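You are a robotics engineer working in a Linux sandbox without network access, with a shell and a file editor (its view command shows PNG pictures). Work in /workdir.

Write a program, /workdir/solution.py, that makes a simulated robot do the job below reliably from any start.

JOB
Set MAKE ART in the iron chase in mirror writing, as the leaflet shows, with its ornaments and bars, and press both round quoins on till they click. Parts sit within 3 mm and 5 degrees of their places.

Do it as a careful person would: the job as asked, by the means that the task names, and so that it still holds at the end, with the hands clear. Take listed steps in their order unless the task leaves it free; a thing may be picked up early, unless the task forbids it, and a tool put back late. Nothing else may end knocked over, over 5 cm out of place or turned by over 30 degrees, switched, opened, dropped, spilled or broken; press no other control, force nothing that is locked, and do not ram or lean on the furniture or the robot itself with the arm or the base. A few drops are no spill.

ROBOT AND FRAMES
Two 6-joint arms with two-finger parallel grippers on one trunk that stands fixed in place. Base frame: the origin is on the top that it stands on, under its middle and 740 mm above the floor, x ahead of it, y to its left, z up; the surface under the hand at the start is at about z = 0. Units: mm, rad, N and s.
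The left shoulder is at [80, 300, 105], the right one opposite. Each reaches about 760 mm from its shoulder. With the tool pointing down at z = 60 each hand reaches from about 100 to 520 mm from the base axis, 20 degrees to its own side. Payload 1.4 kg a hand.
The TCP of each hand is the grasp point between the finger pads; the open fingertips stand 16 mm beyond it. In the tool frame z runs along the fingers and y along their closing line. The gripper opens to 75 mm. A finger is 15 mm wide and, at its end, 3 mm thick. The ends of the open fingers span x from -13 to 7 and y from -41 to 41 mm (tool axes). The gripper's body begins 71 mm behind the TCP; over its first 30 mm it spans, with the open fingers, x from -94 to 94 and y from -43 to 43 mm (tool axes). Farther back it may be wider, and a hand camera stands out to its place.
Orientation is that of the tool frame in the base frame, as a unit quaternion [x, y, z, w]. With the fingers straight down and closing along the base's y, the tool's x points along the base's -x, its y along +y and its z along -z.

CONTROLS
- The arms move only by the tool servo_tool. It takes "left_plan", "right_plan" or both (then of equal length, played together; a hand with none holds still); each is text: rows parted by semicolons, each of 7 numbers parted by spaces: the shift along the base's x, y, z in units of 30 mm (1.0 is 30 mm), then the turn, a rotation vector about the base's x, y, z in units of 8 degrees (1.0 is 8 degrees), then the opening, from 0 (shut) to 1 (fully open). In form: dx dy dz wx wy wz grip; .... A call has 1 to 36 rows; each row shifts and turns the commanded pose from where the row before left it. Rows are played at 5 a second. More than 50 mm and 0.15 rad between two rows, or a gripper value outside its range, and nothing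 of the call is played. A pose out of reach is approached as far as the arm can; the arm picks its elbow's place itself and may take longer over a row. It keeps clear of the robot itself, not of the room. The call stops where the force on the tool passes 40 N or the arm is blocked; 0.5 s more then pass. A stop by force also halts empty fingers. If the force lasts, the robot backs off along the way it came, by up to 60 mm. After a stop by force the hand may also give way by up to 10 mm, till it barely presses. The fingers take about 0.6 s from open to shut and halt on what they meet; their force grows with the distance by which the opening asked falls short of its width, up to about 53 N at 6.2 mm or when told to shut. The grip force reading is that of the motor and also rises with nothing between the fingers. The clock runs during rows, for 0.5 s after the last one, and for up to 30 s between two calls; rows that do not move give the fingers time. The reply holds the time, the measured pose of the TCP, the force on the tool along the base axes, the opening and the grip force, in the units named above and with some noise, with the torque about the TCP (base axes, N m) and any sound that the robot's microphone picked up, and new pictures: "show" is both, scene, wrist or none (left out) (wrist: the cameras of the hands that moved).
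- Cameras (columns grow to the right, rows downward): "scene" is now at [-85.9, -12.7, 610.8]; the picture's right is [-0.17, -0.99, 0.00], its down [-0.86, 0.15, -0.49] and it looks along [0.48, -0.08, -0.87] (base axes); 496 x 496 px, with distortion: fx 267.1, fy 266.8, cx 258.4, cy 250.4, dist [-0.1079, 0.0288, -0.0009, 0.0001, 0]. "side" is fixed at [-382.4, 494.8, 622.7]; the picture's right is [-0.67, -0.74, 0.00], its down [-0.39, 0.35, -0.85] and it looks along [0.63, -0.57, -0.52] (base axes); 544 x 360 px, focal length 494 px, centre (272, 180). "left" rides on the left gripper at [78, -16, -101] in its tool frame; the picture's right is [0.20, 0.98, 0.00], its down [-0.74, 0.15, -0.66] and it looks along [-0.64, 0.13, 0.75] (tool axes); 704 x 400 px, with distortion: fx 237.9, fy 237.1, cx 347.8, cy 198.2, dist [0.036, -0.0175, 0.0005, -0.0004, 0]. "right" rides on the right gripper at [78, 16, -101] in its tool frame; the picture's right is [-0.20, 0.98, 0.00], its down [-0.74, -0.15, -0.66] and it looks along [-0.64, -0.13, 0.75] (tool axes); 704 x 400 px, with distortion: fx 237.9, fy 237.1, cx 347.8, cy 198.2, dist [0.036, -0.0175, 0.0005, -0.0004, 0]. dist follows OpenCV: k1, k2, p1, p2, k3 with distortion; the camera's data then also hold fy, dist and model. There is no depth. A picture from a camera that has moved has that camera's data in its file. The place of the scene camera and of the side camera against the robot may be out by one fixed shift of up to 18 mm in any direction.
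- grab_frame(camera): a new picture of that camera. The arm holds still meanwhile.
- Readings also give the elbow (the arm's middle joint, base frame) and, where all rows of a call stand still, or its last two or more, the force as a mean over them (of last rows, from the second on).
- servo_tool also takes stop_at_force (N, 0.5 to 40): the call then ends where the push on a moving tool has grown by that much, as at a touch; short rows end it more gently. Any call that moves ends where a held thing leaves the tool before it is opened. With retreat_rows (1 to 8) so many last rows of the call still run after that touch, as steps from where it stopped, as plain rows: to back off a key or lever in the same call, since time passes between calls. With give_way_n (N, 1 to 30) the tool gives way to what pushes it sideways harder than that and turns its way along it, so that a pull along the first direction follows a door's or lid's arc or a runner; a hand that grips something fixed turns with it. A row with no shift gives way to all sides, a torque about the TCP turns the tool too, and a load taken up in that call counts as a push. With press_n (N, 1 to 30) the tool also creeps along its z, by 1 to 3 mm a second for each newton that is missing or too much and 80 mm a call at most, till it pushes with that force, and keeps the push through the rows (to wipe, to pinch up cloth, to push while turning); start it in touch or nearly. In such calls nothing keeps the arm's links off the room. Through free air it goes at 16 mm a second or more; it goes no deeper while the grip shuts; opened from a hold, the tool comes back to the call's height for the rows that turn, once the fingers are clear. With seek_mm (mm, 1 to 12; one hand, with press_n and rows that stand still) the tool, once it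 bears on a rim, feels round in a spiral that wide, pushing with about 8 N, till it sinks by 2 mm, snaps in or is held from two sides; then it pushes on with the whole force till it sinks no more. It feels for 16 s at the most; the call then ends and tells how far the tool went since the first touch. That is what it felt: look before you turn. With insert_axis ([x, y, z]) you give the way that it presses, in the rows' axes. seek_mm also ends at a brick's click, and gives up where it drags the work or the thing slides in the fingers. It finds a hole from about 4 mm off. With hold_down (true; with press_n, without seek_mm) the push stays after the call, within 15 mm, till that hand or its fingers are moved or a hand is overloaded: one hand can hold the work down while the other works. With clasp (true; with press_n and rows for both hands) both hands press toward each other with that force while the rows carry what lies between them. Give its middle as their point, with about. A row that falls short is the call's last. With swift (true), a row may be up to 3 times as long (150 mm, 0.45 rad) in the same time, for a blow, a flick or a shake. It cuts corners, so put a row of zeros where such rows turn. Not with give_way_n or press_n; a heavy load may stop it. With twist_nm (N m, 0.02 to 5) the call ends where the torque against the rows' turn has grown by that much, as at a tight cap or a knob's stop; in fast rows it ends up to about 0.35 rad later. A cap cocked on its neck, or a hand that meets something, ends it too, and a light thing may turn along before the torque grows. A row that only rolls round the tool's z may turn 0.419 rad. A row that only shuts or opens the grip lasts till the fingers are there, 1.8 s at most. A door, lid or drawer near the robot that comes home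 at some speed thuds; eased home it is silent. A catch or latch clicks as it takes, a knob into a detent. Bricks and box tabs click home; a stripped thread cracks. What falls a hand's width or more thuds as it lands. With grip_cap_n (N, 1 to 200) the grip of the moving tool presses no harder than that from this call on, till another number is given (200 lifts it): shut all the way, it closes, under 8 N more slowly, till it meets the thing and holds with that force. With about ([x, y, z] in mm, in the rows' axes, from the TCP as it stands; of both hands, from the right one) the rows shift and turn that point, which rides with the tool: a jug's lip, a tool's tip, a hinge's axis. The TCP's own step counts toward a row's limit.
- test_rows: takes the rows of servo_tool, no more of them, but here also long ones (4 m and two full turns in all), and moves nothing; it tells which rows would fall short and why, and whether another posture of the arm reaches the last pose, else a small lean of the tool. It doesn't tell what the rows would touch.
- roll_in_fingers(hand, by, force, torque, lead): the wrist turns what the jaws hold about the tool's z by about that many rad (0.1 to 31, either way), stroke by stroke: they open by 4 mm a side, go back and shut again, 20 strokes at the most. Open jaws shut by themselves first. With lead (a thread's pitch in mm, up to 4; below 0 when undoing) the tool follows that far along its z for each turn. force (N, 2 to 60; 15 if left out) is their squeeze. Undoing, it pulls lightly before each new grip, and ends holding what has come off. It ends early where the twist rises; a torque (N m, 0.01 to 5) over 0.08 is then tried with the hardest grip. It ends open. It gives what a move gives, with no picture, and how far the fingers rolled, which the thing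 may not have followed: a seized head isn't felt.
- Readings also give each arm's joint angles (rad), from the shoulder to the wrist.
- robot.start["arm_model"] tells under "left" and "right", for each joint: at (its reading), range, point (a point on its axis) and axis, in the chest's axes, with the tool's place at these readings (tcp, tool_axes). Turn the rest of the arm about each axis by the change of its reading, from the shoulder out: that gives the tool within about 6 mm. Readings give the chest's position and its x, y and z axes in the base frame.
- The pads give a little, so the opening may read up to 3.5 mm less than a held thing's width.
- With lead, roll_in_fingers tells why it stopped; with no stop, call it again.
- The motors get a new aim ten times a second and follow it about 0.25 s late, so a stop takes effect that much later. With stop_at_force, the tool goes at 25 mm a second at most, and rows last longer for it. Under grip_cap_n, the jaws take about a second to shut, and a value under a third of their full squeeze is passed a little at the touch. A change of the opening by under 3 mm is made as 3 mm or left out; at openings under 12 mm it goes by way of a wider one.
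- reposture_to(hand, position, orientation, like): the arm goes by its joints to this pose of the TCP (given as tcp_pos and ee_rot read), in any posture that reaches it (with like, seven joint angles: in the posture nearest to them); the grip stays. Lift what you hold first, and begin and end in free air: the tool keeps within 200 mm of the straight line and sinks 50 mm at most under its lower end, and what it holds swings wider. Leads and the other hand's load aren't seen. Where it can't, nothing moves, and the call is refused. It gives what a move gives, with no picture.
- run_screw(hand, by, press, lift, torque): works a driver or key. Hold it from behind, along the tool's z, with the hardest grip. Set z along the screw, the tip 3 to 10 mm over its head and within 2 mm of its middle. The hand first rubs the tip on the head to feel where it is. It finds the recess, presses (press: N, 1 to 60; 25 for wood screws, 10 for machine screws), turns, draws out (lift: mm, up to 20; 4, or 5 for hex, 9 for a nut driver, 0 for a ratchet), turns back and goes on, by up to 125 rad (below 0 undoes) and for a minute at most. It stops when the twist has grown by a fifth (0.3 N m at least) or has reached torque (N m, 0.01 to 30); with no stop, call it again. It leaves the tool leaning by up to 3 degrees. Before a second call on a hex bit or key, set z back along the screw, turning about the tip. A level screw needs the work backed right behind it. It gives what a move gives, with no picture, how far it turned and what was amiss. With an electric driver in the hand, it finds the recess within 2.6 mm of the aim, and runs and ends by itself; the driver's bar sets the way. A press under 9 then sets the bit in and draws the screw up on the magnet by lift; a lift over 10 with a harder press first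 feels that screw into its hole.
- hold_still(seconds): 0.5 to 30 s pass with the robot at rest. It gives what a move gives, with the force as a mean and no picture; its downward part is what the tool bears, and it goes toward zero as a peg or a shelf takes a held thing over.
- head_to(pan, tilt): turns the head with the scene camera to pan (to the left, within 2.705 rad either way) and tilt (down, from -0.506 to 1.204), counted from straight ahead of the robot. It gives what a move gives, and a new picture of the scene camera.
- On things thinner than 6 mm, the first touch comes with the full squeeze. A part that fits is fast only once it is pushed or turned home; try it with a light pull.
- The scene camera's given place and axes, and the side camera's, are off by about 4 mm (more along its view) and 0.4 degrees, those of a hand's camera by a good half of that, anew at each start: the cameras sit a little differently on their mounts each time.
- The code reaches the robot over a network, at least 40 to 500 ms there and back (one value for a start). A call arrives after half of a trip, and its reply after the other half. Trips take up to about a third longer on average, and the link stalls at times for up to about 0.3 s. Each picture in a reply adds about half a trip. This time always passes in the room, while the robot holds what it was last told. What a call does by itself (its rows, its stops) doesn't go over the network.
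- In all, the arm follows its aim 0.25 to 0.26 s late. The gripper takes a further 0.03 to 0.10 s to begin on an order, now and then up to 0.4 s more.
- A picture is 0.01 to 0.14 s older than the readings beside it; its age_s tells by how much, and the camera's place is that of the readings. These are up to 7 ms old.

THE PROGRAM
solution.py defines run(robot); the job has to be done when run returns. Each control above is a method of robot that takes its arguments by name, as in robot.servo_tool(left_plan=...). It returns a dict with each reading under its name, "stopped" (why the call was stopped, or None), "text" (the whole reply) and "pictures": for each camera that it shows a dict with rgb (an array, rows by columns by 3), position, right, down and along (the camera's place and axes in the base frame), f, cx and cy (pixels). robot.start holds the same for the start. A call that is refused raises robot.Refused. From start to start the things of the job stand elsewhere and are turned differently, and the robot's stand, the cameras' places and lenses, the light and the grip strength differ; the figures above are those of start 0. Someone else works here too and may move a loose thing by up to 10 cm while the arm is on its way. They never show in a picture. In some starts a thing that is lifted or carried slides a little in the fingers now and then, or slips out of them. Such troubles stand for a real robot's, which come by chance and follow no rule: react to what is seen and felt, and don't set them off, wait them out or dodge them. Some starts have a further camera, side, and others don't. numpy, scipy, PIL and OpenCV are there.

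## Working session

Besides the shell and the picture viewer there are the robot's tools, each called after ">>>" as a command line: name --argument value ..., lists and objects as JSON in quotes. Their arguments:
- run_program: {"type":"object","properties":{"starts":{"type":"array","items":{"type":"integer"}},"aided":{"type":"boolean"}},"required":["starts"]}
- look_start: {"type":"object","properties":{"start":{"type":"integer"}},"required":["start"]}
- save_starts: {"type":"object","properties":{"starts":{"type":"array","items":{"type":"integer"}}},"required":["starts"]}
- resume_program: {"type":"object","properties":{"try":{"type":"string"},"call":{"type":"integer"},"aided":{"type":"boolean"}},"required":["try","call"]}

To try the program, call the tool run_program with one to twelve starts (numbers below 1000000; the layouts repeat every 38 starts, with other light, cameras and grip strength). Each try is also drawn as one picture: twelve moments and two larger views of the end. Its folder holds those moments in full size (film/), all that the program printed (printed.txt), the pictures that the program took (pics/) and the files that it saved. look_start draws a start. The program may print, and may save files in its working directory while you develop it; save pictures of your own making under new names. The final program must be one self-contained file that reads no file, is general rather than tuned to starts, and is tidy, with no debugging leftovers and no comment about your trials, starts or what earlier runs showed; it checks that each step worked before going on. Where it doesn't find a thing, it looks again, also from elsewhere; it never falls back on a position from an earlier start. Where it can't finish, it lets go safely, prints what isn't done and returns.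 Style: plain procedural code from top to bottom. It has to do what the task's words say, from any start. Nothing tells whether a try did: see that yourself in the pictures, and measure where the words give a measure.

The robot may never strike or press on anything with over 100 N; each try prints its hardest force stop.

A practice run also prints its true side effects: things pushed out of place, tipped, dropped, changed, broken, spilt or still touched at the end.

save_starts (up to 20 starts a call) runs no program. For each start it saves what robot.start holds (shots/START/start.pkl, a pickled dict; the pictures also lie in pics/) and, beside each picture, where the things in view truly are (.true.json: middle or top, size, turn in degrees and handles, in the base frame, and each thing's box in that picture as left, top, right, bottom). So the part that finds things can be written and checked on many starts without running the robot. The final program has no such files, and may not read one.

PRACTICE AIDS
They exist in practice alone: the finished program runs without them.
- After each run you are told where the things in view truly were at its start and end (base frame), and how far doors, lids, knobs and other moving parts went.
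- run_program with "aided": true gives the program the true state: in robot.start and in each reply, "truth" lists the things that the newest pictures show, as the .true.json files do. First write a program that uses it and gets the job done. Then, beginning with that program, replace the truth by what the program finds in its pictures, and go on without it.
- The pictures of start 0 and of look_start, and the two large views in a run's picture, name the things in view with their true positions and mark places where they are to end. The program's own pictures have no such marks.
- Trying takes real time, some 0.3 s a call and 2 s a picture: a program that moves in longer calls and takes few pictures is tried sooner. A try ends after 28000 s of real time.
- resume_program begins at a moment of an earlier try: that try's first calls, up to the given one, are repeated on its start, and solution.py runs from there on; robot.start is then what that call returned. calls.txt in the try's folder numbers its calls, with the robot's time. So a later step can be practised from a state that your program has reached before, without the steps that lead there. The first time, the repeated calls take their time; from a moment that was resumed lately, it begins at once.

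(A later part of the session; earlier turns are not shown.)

```bash
cd /workdir && wc -l src/*.py dev/*.py && cat src/10_head.py src/20_geom.py src/30_edges.py
```

```text
    71 src/10_head.py
   124 src/20_geom.py
   205 src/30_edges.py
    87 src/40_room.py
   220 src/50_move.py
   166 src/60_look.py
   238 src/70_find.py
   173 src/80_plan.py
   195 src/85_work.py
   107 src/90_run.py
    17 dev/a1.py
    40 dev/a10.py
    29 dev/a11.py
    63 dev/a12.py
    27 dev/a2.py
    10 dev/a3.py
    10 dev/a4.py
    19 dev/a5.py
    27 dev/a6.py
    45 dev/a7.py
    37 dev/a8.py
    23 dev/a9.py
    15 dev/b1.py
    37 dev/b2.py
    44 dev/b3.py
    22 dev/b4.py
    18 dev/b5.py
    10 dev/b6.py
    29 dev/b7.py
     5 dev/c1.py
    13 dev/c2.py
    32 dev/c3.py
    17 dev/c4.py
    12 dev/c5.py
    12 dev/c6.py
    17 dev/c7.py
    29 dev/c8.py
    13 dev/c9.py
    42 dev/e1.py
    39 dev/e2.py
    11 dev/e3.py
    31 dev/ex.py
    39 dev/hooks.py
    74 dev/k.py
    32 dev/kin.py
    27 dev/lib.py
     3 dev/main.py
    33 dev/p1.py
    14 dev/p2.py
    28 dev/p3.py
    98 dev/vis0.py
  2729 total
"""Sets the printing form MAKE ART in the iron chase and locks it with the two quoins.

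Units are mm, rad and N. Poses are 4 x 4 matrices. The frame of the chase and of each part has its
origin in the middle of its underside, x along the lines of type and y up the letters.
"""
from types import SimpleNamespace as Record

import cv2
import numpy as np
from scipy.ndimage import gaussian_filter1d, maximum_filter1d
from scipy.spatial.transform import Rotation

# ---------------------------------------------------------------- the form, as the leaflet shows it

OUTER, INNER, WALL_TOP, FLOOR = (102.5, 83.8), (88.5, 69.8), 15., 5.
PINS, PIN_TOP = ((-75.5, 14.2), (20.5, -56.8)), 17.
BLOCK_TOP, GLYPH_TOP = 21., 23.2
SIZE = {'M': (40, 42, BLOCK_TOP), 'A': (34, 42, BLOCK_TOP), 'K': (33, 42, BLOCK_TOP), 'E': (28, 42, BLOCK_TOP),
        'R': (32, 42, BLOCK_TOP), 'T': (30, 42, BLOCK_TOP), 'diamond': (20, 42, BLOCK_TOP),
        'tree': (20, 42, BLOCK_TOP), 'long bar': (136, 14, 14), 'side bar': (110, 14, 14), 'quoin': (26, 26, 19)}
HALF_TURN_ALIKE = ('diamond', 'long bar', 'side bar')
GLYPHS = {
    'M': [[(-18, 18.6), (-18, -18.4), (-11.1, -18.4), (-10.7, 6.7), (-3.4, -12.8), (3.4, -12.8), (10.7, 6.7),
           (11.1, -18.4), (18, -18.4), (18, 18.6), (7.3, 18.6), (0, -2.5), (-7.3, 18.6)]],
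    'A': [[(-3.8, 18.5), (-14.9, -18.3), (-7.3, -18.3), (-5.1, -11), (5.1, -11), (7.3, -18.3), (14.9, -18.3),
           (3.8, 18.5)], [(0, 5.4), (3, -4.4), (-3, -4.4)]],
    'K': [[(14.3, 18.4), (7.3, 18.4), (7.2, .8), (-5.4, 18.4), (-13.6, 18.4), (-3.5, 3.7), (-14.2, -18.3),
           (-6, -18.3), (1.8, -2.9), (7.3, -4.2), (7.3, -18.3), (14.3, -18.3)]],
    'E': [[(11.9, 18.3), (-11.9, 18.3), (-11.9, 11.5), (4.9, 11.5), (4.9, 3.2), (-8.2, 3.2), (-8.2, -3.2),
           (4.9, -3.2), (4.9, -11.5), (-11.9, -11.5), (-11.9, -18.3), (11.9, -18.3)]],
    'R': [[(13.8, 18.5), (-1.7, 18.5), (-7.9, 16.9), (-12, 12.8), (-13.7, 7.6), (-12.1, 1.9), (-6.3, -3.3),
           (-14, -18.5), (-5.8, -18.5), (1.7, -3.7), (6.7, -3.8), (6.7, -18.5), (13.8, -18.5)],
          [(-6.2, 10), (-2.2, 12), (6.7, 11.9), (6.7, 2.8), (-3.3, 2.9), (-6.3, 5.8)]],
    'T': [[(-12.9, 18.4), (-12.9, 11.2), (-3.6, 11.2), (-3.6, -18.5), (3.6, -18.5), (3.6, 11.2), (12.9, 11.2),
           (12.9, 18.4)]],
    'diamond': [[(0, 15), (-8, 0), (0, -15), (8, 0)]],
    'tree': [[(0, 18.8), (-5.6, 2), (-2.6, 1.4), (-7.8, -11.4), (-2, -11.7), (-1.9, -19), (1.9, -19), (2, -11.7),
              (7.8, -11.4), (2.6, 1.4), (5.6, 2)]]}
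# Kind, x, y and turn of each place in the chase, in the leaflet's order.
PLACES = (('M', 68.5, 48.8, 0), ('A', 31.5, 48.8, 0), ('K', -2, 48.8, 0), ('E', -32.5, 48.8, 0),
          ('long bar', 20.5, 20.8, 0),
          ('diamond', 78.5, -7.2, 0), ('A', 51.5, -7.2, 0), ('R', 18.5, -7.2, 0), ('T', -12.5, -7.2, 0),
          ('tree', -37.5, -7.2, 0),
          ('long bar', 20.5, -35.2, 0), ('side bar', -54.5, 14.8, np.pi / 2),
          ('quoin', *PINS[0], 0), ('quoin', *PINS[1], 0))

# ---------------------------------------------------------------- the robot

HANDS = ('left', 'right')
BASE = {'left': np.array([60., 300., 105.]), 'right': np.array([60., -300., 105.])}
JOINT_AT = np.array([[0, 0, 0], [20, 0, 0], [20, 0, 264], [265, 0, 324], [265, 0, 250], [265, 0, 250]], float)
JOINT_AXIS = np.array([[0, 0, 1], [0, 1, 0], [0, 1, 0], [0, 1, 0], [1, 0, 0], [0, 0, 1]], float)
JOINT_LOW = np.array([-2.55, -1.50, -1.17, -3.05, -1.48, -2.05])
JOINT_HIGH = np.array([2.55, 2.0, 1.45, -0.04, 1.48, 2.05])
FRICTION = np.array([.0045, .012, .010, .007, .0065, .007])  # how far a joint trails its command
BACKLASH = np.array([.003, .0015, 0, 0, 0, 0])               # how far a link trails its motor
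DOWN = np.diag([-1., 1., -1.])
# Outline of a finger as its camera sees it: tool x, distance from its gripping face, tool z.
FINGER = np.array([[-47.2, 2.1, -33], [-10.7, -.1, 8], [-1.8, .2, 16], [5.2, 1.4, 16], [6.3, 2.5, 16],
                   [6.5, 7.5, -12.5], [6.7, 21.4, -46]])
MOUNT = {'left': ((-.599, -.4884, 1.3038), (78, -16, -101)), 'right': ((-.5152, -.6325, 1.6896), (78, 16, -101))}


class GiveUp(Exception):
    """The job can't be carried on."""


class Setback(Exception):
    """A step didn't work; it can be tried anew after a fresh look."""


# ---------------------------------------------------------------- geometry

def rot(vector):
    return cv2.Rodrigues(np.asarray(vector, float))[0]


def turn_of(R):
    return Rotation.from_matrix(R).as_rotvec()


def frame(R=np.eye(3), p=(0, 0, 0)):
    T = np.eye(4)
    T[:3, :3], T[:3, 3] = R, p
    return T


def shift(x, y, z):
    return frame(p=(x, y, z))


def flat(x, y, yaw, z=0.):
    return frame(rot([0, 0, yaw]), (x, y, z))


def inv(T):
    return frame(T[:3, :3].T, -T[:3, :3].T @ T[:3, 3])


def apply(T, points):
    return np.asarray(points, float) @ T[:3, :3].T + T[:3, 3]


def nudged(T, twist):
    return T @ frame(rot(twist[3:]), twist[:3])


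def twist_between(A, B):
    D = inv(A) @ B
    return np.r_[D[:3, 3], turn_of(D[:3, :3])]


def yaw_of(T):
    return np.arctan2(T[1, 0] - T[0, 1], T[0, 0] + T[1, 1])


def levelled(T, z=0.):
    return flat(T[0, 3], T[1, 3], yaw_of(T), z)


def wrap(angle, period=2 * np.pi):
    return (angle + period / 2) % period - period / 2


def tool(p, yaw, lean=0., side=0.):
    """A tool pose with the fingers down; lean swings them away from the camera, side along their closing line."""
    return frame(rot([0, 0, yaw]) @ rot([0, -lean, 0]) @ rot([side, 0, 0]) @ DOWN, p)


def chain(hand, q):
    """The tool pose at joint angles q, with a point on each joint's axis and that axis."""
    G, points, axes = frame(p=BASE[hand]), [], []
    for at, axis, angle in zip(JOINT_AT, JOINT_AXIS, q):
        points.append(apply(G, at))
        axes.append(G[:3, :3] @ axis)
        R = rot(axis * angle)
        G = G @ frame(R, at - R @ at)
    return G @ frame(DOWN, (221, 0, 83.7)), np.array(points), np.array(axes)


def fk(hand, q):
    return chain(hand, q)[0]


def ik(hand, T):
    """Joint angles for one tool pose or a stack of them."""
    wrist = T[..., :3, :3] @ np.array([-44, 0, -166.3]) + T[..., :3, 3] - BASE[hand]
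    yaw = np.arctan2(wrist[..., 1], wrist[..., 0])
    R, c, s = T[..., :3, :3] @ DOWN, np.cos(yaw)[..., None], np.sin(yaw)[..., None]
    ahead, across = c * R[..., 0, :] + s * R[..., 1, :], c * R[..., 1, :] - s * R[..., 0, :]
    side = -np.arcsin(np.clip(across[..., 2], -1, 1))
    pitch = np.arctan2(ahead[..., 2], R[..., 2, 2])
    roll = np.arctan2(across[..., 0], across[..., 1])
    r = np.hypot(wrist[..., 0], wrist[..., 1]) - 20 + 74 * np.sin(pitch)
    z = wrist[..., 2] + 74 * np.cos(pitch)
    upper, fore = 264., np.hypot(245, 60)
    bend = np.arccos(np.clip((r * r + z * z - upper ** 2 - fore ** 2) / (2 * upper * fore), -1, 1))
    shoulder = np.arctan2(r, z) - np.arctan2(fore * np.sin(bend), upper + fore * np.cos(bend))
    elbow = bend - np.arctan2(245, 60)
    return np.stack([yaw, shoulder, elbow, pitch - shoulder - elbow, side, roll], -1)


def joint_room(q):
    return np.minimum(q - JOINT_LOW, JOINT_HIGH - q).min(-1)


def box(pose, low, high):
    return inv(pose), np.array(low, float), np.array(high, float)


def part_box(kind, pose):
    x, y, z = SIZE[kind]
    return box(pose, (-x / 2, -y / 2, 0), (x / 2, y / 2, z))


def chase_boxes(pose):
    (ox, oy), (ix, iy) = OUTER, INNER
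    return [box(pose, (-ox, iy, 0), (ox, oy, WALL_TOP)), box(pose, (-ox, -oy, 0), (ox, -iy, WALL_TOP)),
            box(pose, (ix, -oy, 0), (ox, oy, WALL_TOP)), box(pose, (-ox, -oy, 0), (-ix, oy, WALL_TOP)),
            box(pose, (-ox, -oy, 0), (ox, oy, FLOOR))]


def hidden(eye, points, boxes):
    """Which points have one of the boxes between them and the eye."""
    out = np.zeros(len(points), bool)
    for into, low, high in boxes:
        start = apply(into, eye)
        way = apply(into, points) - start
        way[np.abs(way) < 1e-9] = 1e-9
        a, b = (low + .15 - start) / way, (high - .15 - start) / way
        enter, leave = np.minimum(a, b).max(1), np.maximum(a, b).min(1)
        out |= (enter < leave) & (enter < .999) & (leave > 0)
    return out


# ---------------------------------------------------------------- fitting a thing's edges to a picture

def view_of(picture):
    U, _, Vt = np.linalg.svd(np.array([picture['right'], picture['down'], picture['along']]).T)
    K = np.array([[picture['f'], 0, picture['cx']], [0, picture.get('fy', picture['f']), picture['cy']], [0, 0, 1]])
    rgb = picture['rgb'].astype(np.float32)
    return Record(pose=frame(U @ Vt, picture['position']), K=K, rgb=rgb, free=np.ones(rgb.shape[:2], np.uint8),
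                  dist=np.array(picture.get('dist', np.zeros(5)), float))


def pixels(view, points):
    """Pixel places of points given in the camera's frame."""
    depth = np.maximum(points[..., 2], 1e-3)
    x, y = points[..., 0] / depth, points[..., 1] / depth
    k1, k2, p1, p2, k3 = view.dist
    r = np.minimum(x * x + y * y, 3.6)
    u, v = x * k + 2 * p1 * x * y + p2 * (r + 2 * x * x), y * k + 2 * p2 * x * y + p1 * (r + 2 * y * y)
    return np.clip(np.stack([view.K[0, 0] * u + view.K[0, 2], view.K[1, 1] * v + view.K[1, 2]], -1), -9999, 9999)


def sample(image, uv, how=cv2.INTER_LINEAR):
    uv = uv.astype(np.float32)
    return cv2.remap(image, uv[..., 0], uv[..., 1], how, borderValue=0)


def line(a, b, step, trim=1.5):
    """Rows of point and direction along an edge."""
    a, b = np.array(a, float), np.array(b, float)
    length = np.linalg.norm(b - a)
    count = max(1, int(round((length - 2 * trim) / step)))
    places = trim + (length - 2 * trim) * (np.arange(count) + .5) / count
    return np.c_[a + places[:, None] * (b - a) / length, np.tile((b - a) / length, (count, 1))]


def corners(x, y, z):
    return [(x, y, z), (-x, y, z), (-x, -y, z), (x, -y, z)]


def outline(points, step):
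    return np.vstack([line(a, b, step) for a, b in zip(points, points[1:] + points[:1])
                      if np.linalg.norm(np.subtract(a, b)) > 3.5])


def circle(x, y, z, radius, count):
    a = np.arange(count) * 2 * np.pi / count
    return np.c_[x + radius * np.cos(a), y + radius * np.sin(a), 0 * a + z, -np.sin(a), np.cos(a), 0 * a]


def glyph_mask(kind):
    """The glyph on a grid of 0.2 mm that spans 60 mm."""
    return cv2.fillPoly(np.zeros((301, 301), np.uint8),
                        [np.rint((np.array(p) + 30) * 5).astype(np.int32) for p in GLYPHS[kind]], 1)


def edges_of(kind, eye):
    """The edges of a thing that an eye sees, both in the thing's frame."""
    if kind == 'chase':
        edges = np.vstack([outline(corners(*OUTER, WALL_TOP), 3), outline(corners(*OUTER, 0), 12),
                           outline(corners(*INNER, WALL_TOP), 3)])
        return edges[~hidden(eye, edges[:, :3], chase_boxes(np.eye(4)))]
    x, y, z = np.array(SIZE[kind]) * (.5, .5, 1)
    if kind == 'quoin':
        toward, spread = np.arctan2(eye[1], eye[0]), np.arccos(min(1., x / np.hypot(*eye[:2])))
        top, foot = circle(0, 0, z - .3, x - .15, 48), circle(0, 0, 0, x, 16)
        flanks = [line((x * np.cos(a), x * np.sin(a), 5), (x * np.cos(a), x * np.sin(a), z), 1.5)
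                  for a in (toward - spread, toward + spread)]
        return np.vstack([top, foot[foot[:, :2] @ eye[:2] > x * x]] + flanks)
    step = 2 if kind in GLYPHS else 2.5
    top, foot = corners(x, y, z), corners(x, y, 0)
    edges = np.vstack([outline(top, step), outline(foot, step)] + [line(a, b, step) for a, b in zip(top, foot)])
    edges = edges[~hidden(eye, edges[:, :3], [part_box(kind, np.eye(4))])]
    if kind not in GLYPHS:
        return edges
    glyph = np.vstack([outline([(*p, GLYPH_TOP) for p in shape], step) for shape in GLYPHS[kind]])
    glyph[(eye[0] - glyph[:, 0]) * glyph[:, 4] > (eye[1] - glyph[:, 1]) * glyph[:, 3], 2] = z
    outward = np.r_[np.full(len(edges), -1.2), np.full(len(glyph), 1.2)][:, None]
    edges, mask = np.vstack([edges, glyph]), glyph_mask(kind)
    beside = edges[:, :2] + outward * np.c_[edges[:, 4], -edges[:, 3]]
    covered = np.zeros(len(edges), bool)
    for height in np.linspace(z, GLYPH_TOP, 3):
        on_ray = beside + (eye[:2] - beside) * np.maximum(height - edges[:, 2:3], 0) / (eye[2] - edges[:, 2:3])
        cell = np.clip(np.rint((on_ray + 30) * 5).astype(int), 0, 300)
        covered |= (mask[cell[:, 1], cell[:, 0]] > 0) & (edges[:, 2] > z - .1)
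    return edges[~covered]


def finger_edges(opening):
    edges = []
    for side in (-1, 1):
        p = FINGER * (1, side, 1) + (0, side * opening / 2, 0)
        edges += [line(p[0], p[1], 1, 2), line(p[1], p[2], 1, .8), line(p[3], p[4], 1, .8),
                  line(p[4], p[5], 1.5, 2), line(p[5], p[6], 1.5, 2)]
    return np.vstack(edges)


def mask_gripper(view, mount, opening):
    """Marks the gripper's own pixels as not free."""
    hulls = [np.array([(x, y, z) for x, z in ((11, -58), (-60, -58), (11, -150), (-60, -150)) for y in (-45, 45)])]
    for side in (-1, 1):
        tip = np.vstack([FINGER[1:6], [(6.5, 0, -12.5), (-29, 0, -12.5), (-29, 5, -12.5)]])
        root = np.array([(6.5, 0, -12.5), (6.5, 7.5, -12.5), (-29, 0, -12.5), (8, 26, -52), (8, 26, -75),
                         (8, 0, -75), (-70, 0, -58), (-60, 26, -75)])
        hulls += [p * (1, side, 1) + (0, side * opening / 2, 0) for p in (tip, root)]
    for hull in hulls:
        uv = np.rint(pixels(view, apply(inv(mount), hull))).astype(np.int32)
        cv2.fillConvexPoly(view.free, cv2.convexHull(uv), 0)
    view.free = cv2.erode(view.free, np.ones((5, 5), np.uint8))


def probe_edges(view, pose, edges, reach):
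    """For each edge point: how a twist of the pose moves it across its edge, and the contrast along that way."""
    points = edges[:, :3]
    uv = pixels(view, apply(pose, points))
    tangent = pixels(view, apply(pose, points + edges[:, 3:])) - uv
    tangent /= np.linalg.norm(tangent, axis=1, keepdims=True) + 1e-9
    normal = tangent[:, ::-1] * (1, -1)
    steps = np.diag([1e-2] * 3 + [1e-4] * 3)
    slopes = np.stack([((pixels(view, apply(nudged(pose, s), points)) - uv) * normal).sum(1) / s.sum()
                       for s in steps], 1)
    across = np.arange(-reach - 3, reach + 3.01, .5)
    grid = uv[:, None] + across[None, :, None] * normal[:, None]
    colours = np.mean([sample(view.rgb, grid + s * tangent[:, None], cv2.INTER_CUBIC)
                       for s in (-1.5, -.5, .5, 1.5)], 0)
    inside = ((grid > 4) & (grid < np.array(view.free.shape[::-1]) - 5)).all(2)
    free = (sample(view.free, grid, cv2.INTER_NEAREST) > 0) & inside & (apply(pose, points)[:, 2:] > 20)
    change = 2 * np.linalg.norm(gaussian_filter1d(colours, 1.6, axis=1, order=1), axis=2)
    contrast = free * change / (np.linalg.norm(gaussian_filter1d(colours, 3, axis=1), axis=2) + 40)
    return slopes, across[6:-6], contrast[:, 6:-6], free[:, 6:-6]


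def fit_edges(view, guess, doubt, visible):
    """Fits a pose in the camera's frame. doubt is the covariance of the guess; visible(pose) gives the edges."""
    scales = np.linalg.cholesky(doubt + 1e-12 * np.eye(6))
    u, random = np.zeros(6), np.random.default_rng(0)
    failed = Record(pose=guess, twist=np.zeros(6), doubt=doubt, share=0., count=0)
    for spread in (1, .4, .15):
        pose = nudged(guess, scales @ u)
        edges = visible(pose)
        if len(edges) < 8:
            return failed
        slopes, _, _, free = probe_edges(view, pose, edges, 4)
        if free.any(1).sum() < 8:
            return failed
        reach = 3 * spread * np.percentile(np.linalg.norm(slopes @ scales, axis=1)[free.any(1)], 80)
        if reach < 2:
            break
        reach = int(np.clip(reach, 4, 70))
        slopes, across, contrast, free = probe_edges(view, pose, edges, reach)
        used = free.any(1)
        A, contrast, free = slopes[used] @ scales, contrast[used], free[used]
        peaks = np.clip((contrast * (contrast >= maximum_filter1d(contrast, 5, axis=1)) - .008) / .04, 0, 1)
        mean, cov = np.zeros(6), np.eye(6) * spread ** 2
        for _ in range(9):
            tries = np.vstack([mean, random.multivariate_normal(mean, cov, 2000)])
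            blur = max(2., .4 * np.sqrt(np.median(((A @ cov) * A).sum(1))))
            reward = np.where(free, np.minimum(gaussian_filter1d(peaks, blur, axis=1) * blur * 2.507, 1), .3)
            cell = np.clip(np.rint((tries @ A.T + reach) * 2).astype(int), 0, len(across) - 1)
            score = reward[np.arange(len(A)), cell].sum(1) - .5 * ((tries + u) ** 2).sum(1)
            best = tries[np.argsort(-score)[:50]]
            mean, cov = best[:16].mean(0), 1.3 * np.cov(best.T) + 1e-8 * np.eye(6)
        u = u + mean
    for reach, noise in ((4, 1.5), (3, 1.), (2, .6), (2, .4)):
        pose = nudged(guess, scales @ u)
        edges = visible(pose)
        if len(edges) < 8:
            return failed
        slopes, across, contrast, free = probe_edges(view, pose, edges, reach)
        A, middle = slopes @ scales, contrast[:, 1:-1]
        is_peak = (middle > contrast[:, :-2]) & (middle >= contrast[:, 2:]) & free[:, :-2] & free[:, 2:]
        merit = is_peak * np.minimum(middle, .08) * np.exp(-(across[1:-1] / reach) ** 2)
        k, i = merit.argmax(1) + 1, np.arange(len(A))
        before, peak, after = contrast[i, k - 1], contrast[i, k], contrast[i, k + 1]
        found = across[k] + np.clip(.25 * (before - after) / np.minimum(before - 2 * peak + after, -1e-9), -1, 1)
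        trust, step = np.clip((peak - .008) / .04, 0, 1) * (merit.max(1) > 0), np.zeros(6)
        for _ in range(5):
            weight = trust / (1 + ((found - A @ step) / noise) ** 2) ** 2
            information = (A.T * weight) @ A + np.eye(6)
            step = np.linalg.solve(information, (A.T * weight) @ found - u)
        u = u + step
    count = int(((np.abs(found - A @ step) < 1) & (trust > .1)).sum())
    return Record(pose=nudged(guess, scales @ u), twist=scales @ u, count=count,
                  doubt=scales @ np.linalg.inv(information) @ scales.T,
                  share=count / max(1, free[:, len(across) // 2].sum()))


def fit_thing(view, kind, guess, doubt, covers=()):
    """Fits a thing's pose in the base frame; covers are boxes in the frame of the guess that may hide it."""
    to_camera = inv(view.pose) @ guess

    def visible(pose):
        edges = edges_of(kind, inv(pose)[:3, 3])
        if kind == 'chase':
            return edges[~hidden(inv(pose)[:3, 3], edges[:, :3], covers)]
        return edges[~hidden(inv(to_camera)[:3, 3], apply(inv(to_camera) @ pose, edges[:, :3]), covers)]

    fit = fit_edges(view, to_camera, doubt, visible)
    fit.pose = view.pose @ fit.pose
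    return fit


def spread_of(*sigmas):
    return np.diag(np.square(sigmas))
```

```bash
cd /workdir && cat src/40_room.py src/50_move.py src/60_look.py
```

```text
# ---------------------------------------------------------------- room for the hand

def finger_points(opening):
    """Points all over both fingers, in the tool's frame."""
    points = []
    for height in (0, 2, 4, 7, 10, 13, 16, 19, 23, 28, 36, 46, 58, 70):
        thick = np.interp(height, (0, 28.5, 62, 70), (3, 7.5, 21.4, 26))
        back = np.interp(height, (0, 8, 49, 75), (-2, -11, -47, -70))
        for x in np.linspace(back, 6.5, int(min((6.5 - back) / 4, 6)) + 2):
            points += [(x, side * (opening / 2 + depth), 16 - height) for side in (-1, 1) for depth in (0, thick)]
    return np.array(points)


def hand_balls(hand, opening):
    """The hand and wrist as rows of centre and radius, in the tool's frame."""
    fingers = finger_points(opening)
    body = [(x, y, -87, 20) for x in (-74, -52, -30, -8) for y in (-44, -22, 0, 22, 44)]
    body += [(-44, 0, z, 42) for z in (-130, -165, -200, -240)]
    body += [(*MOUNT[hand][1], 18), (50, MOUNT[hand][1][1], -110, 14), (20, MOUNT[hand][1][1], -115, 14)]
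    return np.vstack([np.c_[fingers, np.zeros(len(fingers))], body])


def part_balls(kind, pose):
    """Points on a part's lower and upper rim, as balls without radius."""
    x, y, z = np.array(SIZE[kind]) * (.5, .5, 1)
    rims = [circle(0, 0, h, x, 16) if kind == 'quoin' else outline(corners(x, y, h), 4) for h in (0, z)]
    points = np.vstack([rim[:, :3] for rim in rims] + ([] if kind == 'quoin' else [corners(x, y, 0)]))
    return np.c_[apply(pose, points), np.zeros(len(points))]


def distances(points, boxes):
    """How far each point is from the nearest box; inside one it is below zero."""
    least = np.full(points.shape[:-1], np.inf)
    for into, low, high in boxes:
        local = apply(into, points)
        beyond = np.maximum(low - local, local - high)
        least = np.minimum(least, np.linalg.norm(np.maximum(beyond, 0), axis=-1) + np.minimum(beyond.max(-1), 0))
    return least


def clearance(poses, balls, boxes):
    """The least distance between the boxes and the balls, carried to each of the poses."""
    return (distances(np.array([apply(T, balls[:, :3]) for T in poses]), boxes) - balls[:, 3]).min()


def lowest(pose, balls):
    return (apply(pose, balls[:, :3])[:, 2] - balls[:, 3]).min()


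def robot_boxes():
    """The mast of the head and the feet of the arms."""
    boxes = [box(flat(0, 0, yaw), (-52, -52, 0), (52, 22, 60)) for yaw in np.arange(8) * np.pi / 4]
    boxes.append(box(frame(rot([0, -.28, 0]), (0, 0, 40)), (-32, -32, 0), (32, 32, 600)))
    for hand in HANDS:
        foot = shift(*BASE[hand][:2], 0)
        boxes += [box(foot, (-52, -52, 0), (52, 52, 150)), box(foot, (-42, -105, 0), (42, 105, 22))]
    return boxes


def pose_of(job, part):
    return part.pose if part.seat is None else job.chase @ part.seat


def obstacles(job, arm=None, near=None, without=None):
    """Boxes for all that the arm's hand must not meet; with near, parts far from that point are left out."""
    boxes = job.furniture + robot_boxes() + chase_boxes(job.chase)[:4]
    boxes += [box(flat(*BASE[other.hand][:2], other.rest), (-170, -65, 125), (265, 65, 480))
              for other in job.arms.values() if arm is not None and other is not arm]
    boxes += [box(job.chase, (x - 3, y - 3, 0), (x + 3, y + 3, PIN_TOP)) for x, y in PINS]
    for part in job.parts:
        if part is without or part.held:
            continue
        pose = pose_of(job, part)
        if near is None or np.linalg.norm(pose[:2, 3] - near[:2]) < 220:
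            into, low, high = part_box(part.kind, pose)
            boxes.append((into, low, high + (0, 0, 1.5 if part.kind in GLYPHS else 0)))
    return boxes


def reachable(job, arm, poses, margin=.04):
    return joint_room(ik(arm.hand, np.array(poses)) - job.belief[arm.slots]) > margin


def raised(pose, by):
    return shift(0, 0, by) @ pose


# ---------------------------------------------------------------- moving an arm

def read_joints(hand, reply):
    return ik(hand, frame(Rotation.from_quat(reply[hand + '_ee_rot']).as_matrix(), reply[hand + '_tcp_pos']))


def new_arm(hand, reply):
    """q is the joints' reading and aim their command. slack tells where each joint lies in its band of
    friction, from -1 to 1; play is what the links lag behind the reading."""
    q, first = read_joints(hand, reply), 6 * HANDS.index(hand)
    return Record(hand=hand, slots=slice(first, first + 6), q=q, aim=q.copy(), slack=np.zeros(6), play=np.zeros(6),
                  mount=frame(rot(MOUNT[hand][0]), MOUNT[hand][1]), opening=reply[hand + '_opening'],
                  asked=reply[hand + '_opening'], load=None, parked=False, rest=.6 * np.sign(BASE[hand][1]))


def true_joints(job, arm):
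    return arm.q + job.belief[arm.slots] + arm.play


def tool_pose(job, arm):
    return fk(arm.hand, true_joints(job, arm))


def lose(job, part, pose):
    """Forgets a part that isn't where it was thought to be, and notes where to look for it."""
    job.parts = [other for other in job.parts if other is not part]
    job.lost_at = pose[:3, 3] * (1, 1, 0)
    for arm in job.arms.values():
        if arm.load is part:
            arm.load = None
    raise Setback('lost sight of the %s' % part.kind)


def send(job, arm, commands, still=2, **options):
    """Plays one row for each of the joint commands, then rows that stand still, and takes the readings."""
    commands = list(commands) + [commands[-1] if len(commands) else arm.aim] * still
    while commands:
        batch, commands = commands[:36], commands[36:]
        poses = [fk(arm.hand, q) for q in [arm.aim] + batch]
        rows = [np.r_[(b[:3, 3] - a[:3, 3]) / 30, np.degrees(turn_of(b[:3, :3] @ a[:3, :3].T)) / 8, arm.asked / 75]
                for a, b in zip(poses, poses[1:])]
        plan = '; '.join(' '.join('%.5f' % value for value in row) for row in rows)
        reply = job.robot.servo_tool(**{arm.hand + '_plan': plan}, **options)
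        q = read_joints(arm.hand, reply)
        arm.slack = arm.slack + (batch[-1] - arm.aim - q + arm.q) / FRICTION
        arm.play = np.clip(arm.play - q + arm.q, -BACKLASH, BACKLASH)
        arm.q, arm.aim, arm.opening, arm.parked = q, batch[-1], reply[arm.hand + '_opening'], False
        trace('send', job, arm, reply)  #D
        if reply['stopped']:
            arm.aim, arm.slack = q, np.zeros(6)
            break
    if arm.load is not None and arm.asked == 0:
        if reply['stopped'] and still > 1:
            send(job, arm, [], still=1)
        if arm.opening < arm.load.width - 7:
            lose(job, arm.load, tool_pose(job, arm))
    return reply


def follow(job, arm, path, ease_off=True):
    """Takes the arm through true joint angles, with commands that make up for friction and backlash.
    ease_off first takes back what the command lies beyond something that the hand has met."""
    here, play, slack = true_joints(job, arm), arm.play, arm.slack
    command, commands = arm.aim, []
    if ease_off:
        command, slack = command + FRICTION * (np.clip(slack, -1, 1) - slack), np.clip(slack, -1, 1)
    for q in path:
        moving, way = np.abs(q - here) > (.0006, .0006, .001, .002, .002, .003), np.sign(q - here)
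        new_slack = np.where(moving & (way * slack < 1), way, slack)
        new_play = np.where(moving, -way * BACKLASH, play)
        command = command + .9 * (FRICTION * (new_slack - slack) + play - new_play)
        if not commands:
            commands.append(command)
        command = command + (q - here) * moving
        commands.append(command)
        here, slack, play = np.where(moving, q, here), new_slack, new_play
    return send(job, arm, commands)


def runs_free(arm, before):
    """Notes that the hand touches nothing, so that each joint that moved lies at the end of its band."""
    moved = arm.q - before
    arm.slack = np.where(np.abs(moved) > (.001, .001, .0015, .003, .003, .003), np.sign(moved),
                         np.clip(arm.slack, -1, 1))
    arm.aim = arm.q + np.clip(arm.aim - arm.q, -3 * FRICTION, 3 * FRICTION)


def glide(job, arm, goal, step=8., ease_off=True):
    """Moves the tool in a straight line, by so many mm a row."""
    start = tool_pose(job, arm)
    way, turn = goal[:3, 3] - start[:3, 3], turn_of(goal[:3, :3] @ start[:3, :3].T)
    count = int(max(np.linalg.norm(way) / step, np.linalg.norm(turn) / .06)) + 1
    poses = [frame(rot(turn * k / count) @ start[:3, :3], start[:3, 3] + way * k / count) for k in range(1, count + 1)]
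    return follow(job, arm, ik(arm.hand, np.array(poses)), ease_off)


def miss(job, arm, goal):
    """How far the fingertips are from a pose, in mm; a turn counts as it shows 50 mm away."""
    off = twist_between(goal @ shift(0, 0, 10), tool_pose(job, arm) @ shift(0, 0, 10))
    return max(np.linalg.norm(off[:3]), 50 * np.linalg.norm(off[3:]))


def settle(job, arm, goal, within=1., tries=3):
    """Moves the tool to a pose and corrects it by the readings. Tells whether it got there or met something."""
    misses, before = [miss(job, arm, goal)], arm.q
    while misses[-1] > within * (1 + .2 * (len(misses) - 1)) and len(misses) <= tries:
        before = arm.q
        stopped = glide(job, arm, goal, ease_off=len(misses) == 1)['stopped']
        misses.append(miss(job, arm, goal))
        if stopped or tool_pose(job, arm)[2, 3] > goal[2, 3] + (6 if len(misses) == 2 else 3.5):
            trace('settle', job, arm, np.array(misses), 'BLOCKED')  #D
            return False
    arrived = misses[-1] < within + 3.5
    if arrived:
        runs_free(arm, before)
    trace('settle', job, arm, np.array(misses), within)  #D
    return arrived


def set_opening(job, arm, opening):
    arm.asked = float(np.clip(opening, 0, 75))
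    return send(job, arm, [], still=4)


def balls_of(arm):
    balls = hand_balls(arm.hand, max(arm.opening, arm.asked))
    return balls if arm.load is None else np.vstack([balls, part_balls(arm.load.kind, arm.load.in_hand)])


def swing(hand, start, goal, balls):
    """Poses from start to goal, even in the joints and in the height of the hand's lowest point."""
    q0, q1 = ik(hand, start), ik(hand, goal)
    coarse = [fk(hand, q) for q in np.linspace(q0, q1, 7)]
    need = max(max(np.linalg.norm(d[:3]) / 30, np.linalg.norm(d[3:]) / .115)
               for d in map(twist_between, coarse, coarse[1:]))
    count = int(6 * need) + 1
    heights = np.linspace(lowest(start, balls), lowest(goal, balls), count + 1)
    poses = [fk(hand, q) for q in np.linspace(q0, q1, count + 1)]
    return [raised(T, height - lowest(T, balls)) for T, height in zip(poses, heights)][1:]


def drawn_in(hand, pose, balls, radius, height):
    """The pose pulled toward the arm's foot, with the hand's lowest point at a height."""
    wrist = apply(pose, (-44, 0, -166.3)) - BASE[hand]
    inward = wrist[:2] * min(0, radius / np.linalg.norm(wrist[:2]) - 1)
    return shift(*inward, height - lowest(pose, balls)) @ pose


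def travel(job, arm, goal):
    """Moves the hand over the things on the table and round the tall ones. Tells whether it got there."""
    start, balls, boxes = tool_pose(job, arm), balls_of(arm), obstacles(job, arm)
    if clearance([start, goal], balls, job.tins) > 9:
        boxes += job.tins
    need = min(8., clearance([start, goal], balls, boxes) - 1)
    routes = [[]] + [[drawn_in(arm.hand, T, balls, radius, height) for T in ends]
                     for height in (45, 80, 130) for radius in (600, 380, 320, 260, 200)
                     for ends in ([start], [goal], [start, goal])]
    best, path = -np.inf, None
    for route in routes:
        stops = [start] + route + [goal]
        poses = [T for a, b in zip(stops, stops[1:]) for T in swing(arm.hand, a, b, balls)]
        if reachable(job, arm, poses, -.01).all():
            room = clearance(poses, balls, boxes)
            if room > best:
                best, path = room, poses
            if room >= need:
                break
    trace('travel', job, arm, best, need, route)  #D
    if path is None or best < need - 6:
        return False
    joints = [true_joints(job, arm)] + list(ik(arm.hand, np.array(path)))
    eased = [q for a, b, first, last in zip(joints, joints[1:], [1] + [0] * len(path), [0] * (len(path) - 1) + [1])
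             for q in ([(a + b) / 2, b] if first or last or far_apart(arm.hand, a, b) else [b])]
    before = arm.q
    arrived = not follow(job, arm, eased)['stopped'] and miss(job, arm, goal) < 15
    if arrived:
        runs_free(arm, before)
    return arrived


def far_apart(hand, a, b):
    step = twist_between(fk(hand, a), fk(hand, b))
    return np.linalg.norm(step[:3]) > 34 or np.linalg.norm(step[3:]) > .12


def rise(job, arm, height=40.):
    """Lifts the hand straight up till its lowest point is at that height, as far as the arm reaches."""
    pose = tool_pose(job, arm)
    lift = height - lowest(pose, balls_of(arm))
    while lift > 2 and not reachable(job, arm, [raised(pose, lift)], 0)[0]:
        lift -= 2
    if lift > 2:
        settle(job, arm, raised(pose, lift), 4.)


def folded(arm, yaw):
    return tool(BASE[arm.hand] + rot([0, 0, yaw]) @ (160, 0, 45), yaw)


def park(job, arm):
    """Folds an arm away to its own side."""
    if arm.parked:
        return
    rise(job, arm)
    side, balls = np.sign(BASE[arm.hand][1]), balls_of(arm)
    for yaw in side * np.array([.6, .9, .3, 1.2, 0]):
        goal = folded(arm, yaw)
        if clearance([goal], balls, obstacles(job)) > 20 and travel(job, arm, goal):
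            arm.parked, arm.rest = True, yaw
            return
    raise GiveUp('the %s arm finds no way to its resting place' % arm.hand)


def use(job, hand):
    """The arm to work with, once the other one is out of the way."""
    park(job, job.arms[HANDS[1 - HANDS.index(hand)]])
    job.hand = hand
    return job.arms[hand]


# ---------------------------------------------------------------- looking, and learning the arms' errors from it
# job.belief holds the offsets of both arms' joints, the error of the scene camera's pose, and x, y and turn of
# the chase; job.doubt is its covariance. Each look at the chase improves both.

SCENE, CHASE = slice(12, 18), slice(18, 21)
FIRST_DOUBT = np.r_[[.04, .015, .015, .04, .04, .04] * 2, [8, 8, 8, .006, .006, .006], [15, 15, .08]]
SLOP = spread_of(.6, .6, .6, .004, .004, .003)


def camera_pose(view, belief):
    if view.arm is None:
        return frame(rot(belief[SCENE][3:]) @ view.told[:3, :3], view.told[:3, 3] + belief[SCENE][:3])
    return fk(view.arm.hand, view.joints + belief[view.arm.slots]) @ view.arm.mount


def look(job, arm):
    reply = send(job, arm, [], still=1, show='wrist')
    view = view_of(reply['pictures'][arm.hand])
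    view.arm, view.joints = arm, arm.q + arm.play
    view.pose = camera_pose(view, job.belief)
    mask_gripper(view, arm.mount, arm.opening + (0 if arm.load is None else 2))
    trace('look', job, arm, view, reply)  #D
    return view


def scene_view(job, reply):
    view = view_of(reply['pictures']['scene'])
    view.arm, view.told = None, view.pose
    view.pose = camera_pose(view, job.belief)
    trace('look', job, None, view, reply)  #D
    return view


def find_mount(job, arm):
    """Measures where the hand's camera sits, from the fingers in its picture."""
    for opening in (75, 55, 65):
        set_opening(job, arm, opening)
        view = view_of(job.robot.grab_frame(camera=arm.hand)['pictures'][arm.hand])
        edges = finger_edges(arm.opening)
        fit = fit_edges(view, inv(arm.mount), spread_of(2.5, 2, 2.5, .002, .002, .002), lambda pose: edges)
        if fit.share > .7:
            arm.mount = inv(fit.pose)
            return
    raise GiveUp('the %s camera does not show its fingers' % arm.hand)


def belief_slopes(job, view, pose_for):
    """How the pose of a thing, as this camera sees it, changes with the belief."""
    seen = inv(camera_pose(view, job.belief)) @ pose_for(job.belief)
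    steps = np.diag(FIRST_DOUBT * 1e-3)
    return np.stack([twist_between(seen, inv(camera_pose(view, job.belief + s)) @ pose_for(job.belief + s)) / s.sum()
                     for s in steps], 1)


def covers_for(job, view, pose, without=None):
    """The parts that may hide a thing at that pose, as boxes in its frame."""
    covers = []
    for part in job.parts:
        if part is not without and (not part.held or view.arm is not None and part is view.arm.load):
            at = view.pose @ inv(view.arm.mount) @ part.in_hand if part.held else pose_of(job, part)
            if np.linalg.norm(at[:2, 3] - pose[:2, 3]) < 200:
                into, low, high = part_box(part.kind, inv(pose) @ at)
                covers.append((into, low - (.3, .3, 0), high + (.3, .3, 1.5)))
    return covers


def see_chase(job, view):
    """Measures the chase in a picture and learns from it. Tells whether it was there."""
    slopes = belief_slopes(job, view, lambda belief: flat(*belief[CHASE]))
    doubt = slopes @ job.doubt @ slopes.T + SLOP
    guess = flat(*job.belief[CHASE])
    fit = fit_thing(view, 'chase', guess, doubt, covers_for(job, view, job.chase))
    trace('fit', job, view, 'chase', fit, doubt)  #D
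    if fit.share < .5 or fit.count < 35:
        return False
    gain = job.doubt @ slopes.T @ np.linalg.inv(doubt)
    job.belief = job.belief + gain @ fit.twist
    job.doubt = job.doubt - gain @ (doubt - fit.doubt) @ gain.T
    seen = inv(view.pose) @ fit.pose
    view.pose = camera_pose(view, job.belief)
    job.chase = view.pose @ seen
    return True


def chase_may_have_moved(job, by):
    job.doubt[CHASE, CHASE] += spread_of(by, by, by / 120)


def see_loose(job, view, part, within):
    """Measures a part that lies on the table. Tells whether it was there."""
    slopes = belief_slopes(job, view, lambda belief: part.pose)
    doubt = slopes @ job.doubt @ slopes.T + spread_of(within, within, 1.2, .006, .006, within / 30)
    covers = covers_for(job, view, part.pose, part) + chase_boxes(inv(part.pose) @ job.chase)
    fit = fit_thing(view, part.kind, part.pose, doubt, covers)
    trace('fit', job, view, part.kind, fit, doubt)  #D
    if fit.share < .55 or fit.count < 20:
        return False
    part.pose = fit.pose
    return True


def see_seated(job, view, part, within):
    """Measures a part that lies in the chase, which was measured in the same picture."""
    guess = job.chase @ part.seat
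    covers = covers_for(job, view, guess, part) + chase_boxes(inv(part.seat))[:4]
    doubt = spread_of(within, within, .25, .003, .003, within / max(SIZE[part.kind]) * 1.2)
    fit = fit_thing(view, part.kind, guess, doubt, covers)
    trace('fit', job, view, part.kind, fit, doubt)  #D
    if fit.share < .5 or fit.count < 15:
        return False
    part.seat = levelled(inv(job.chase) @ fit.pose, FLOOR)
    return True


def see_held(job, view, part):
    """Measures how a part sits between the fingers."""
    hand = view.pose @ inv(view.arm.mount)
    to_part = np.kron(np.eye(2), part.in_hand[:3, :3].T)
    for doubt in (spread_of(1.5, .4, 1.5, .01, .03, .01), spread_of(5, .4, 5, .01, .15, .01)):
        fit = fit_thing(view, part.kind, hand @ part.in_hand, to_part @ doubt @ to_part.T)
        trace('fit', job, view, part.kind, fit, doubt)  #D
        if fit.share > .55 and fit.count >= 15:
            part.in_hand = inv(hand) @ fit.pose
            return True
    return False


def look_pose(job, arm, point, height=130., turn=0., ahead=.36):
    """A pose from which the hand's camera sees a point well, or None. turn is counted from straight outward;
    ahead is the angle from the way of the fingers at which the camera has the point."""
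    outward = np.arctan2(*(point[:2] - BASE[arm.hand][:2])[::-1])
    options = sorted((2.5 * abs(angle - ahead) + 2 * abs(lean) + abs(other) + abs(up) / 60, angle, lean, other, up)
                     for angle in (ahead, .18, .55) for lean in (0, .2, .4, .6, -.25, -.5) for up in (0, 50, -35, 100)
                     for other in (0, -.5, .5, -1, 1, -1.5, 1.5))
    poses = []
    for _, angle, lean, other, up in options:
        pose = tool((0, 0, max(height + up, 60)), 0, lean)
        eye = apply(pose, MOUNT[arm.hand][1])
        poses.append(flat(*point[:2], outward + turn + other) @ shift(-eye[0] - eye[2] * np.tan(lean + angle), 0, 0) @ pose)
    balls, boxes = hand_balls(arm.hand, 75), obstacles(job, arm, point) + job.tins
    for pose, fits in zip(poses, reachable(job, arm, poses, .06)):
        if fits and clearance([pose], balls, boxes) > 15:
            return pose
    return None


def look_at(job, arm, point, **how):
    """Takes the hand to where it sees a point, and looks. Gives None if it can't get there."""
    rise(job, arm)
    pose = look_pose(job, arm, point, **how)
    return look(job, arm) if pose is not None and travel(job, arm, pose) else None


def calibrate(job, arm):
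    """Looks at the chase from several sides, which shows the offsets of the arm's joints. Gives the good views."""
    views = []
    for x, y, height, turn in ((0, 0, 150, 0), (0, 0, 90, 1.1), (0, 0, 90, -1.1), (-60, 0, 70, 0), (0, 60, 120, .5),
                               (0, -60, 70, -.5), (40, 0, 130, 0), (-40, 40, 160, -.8), (-40, -40, 160, .8)):
        view = look_at(job, arm, job.chase[:3, 3] + (x, y, 0), height=height, turn=turn)
        if view is not None and see_chase(job, view):
            views.append((view, job.chase))
        if len(views) == 5:
            break
    return views
```

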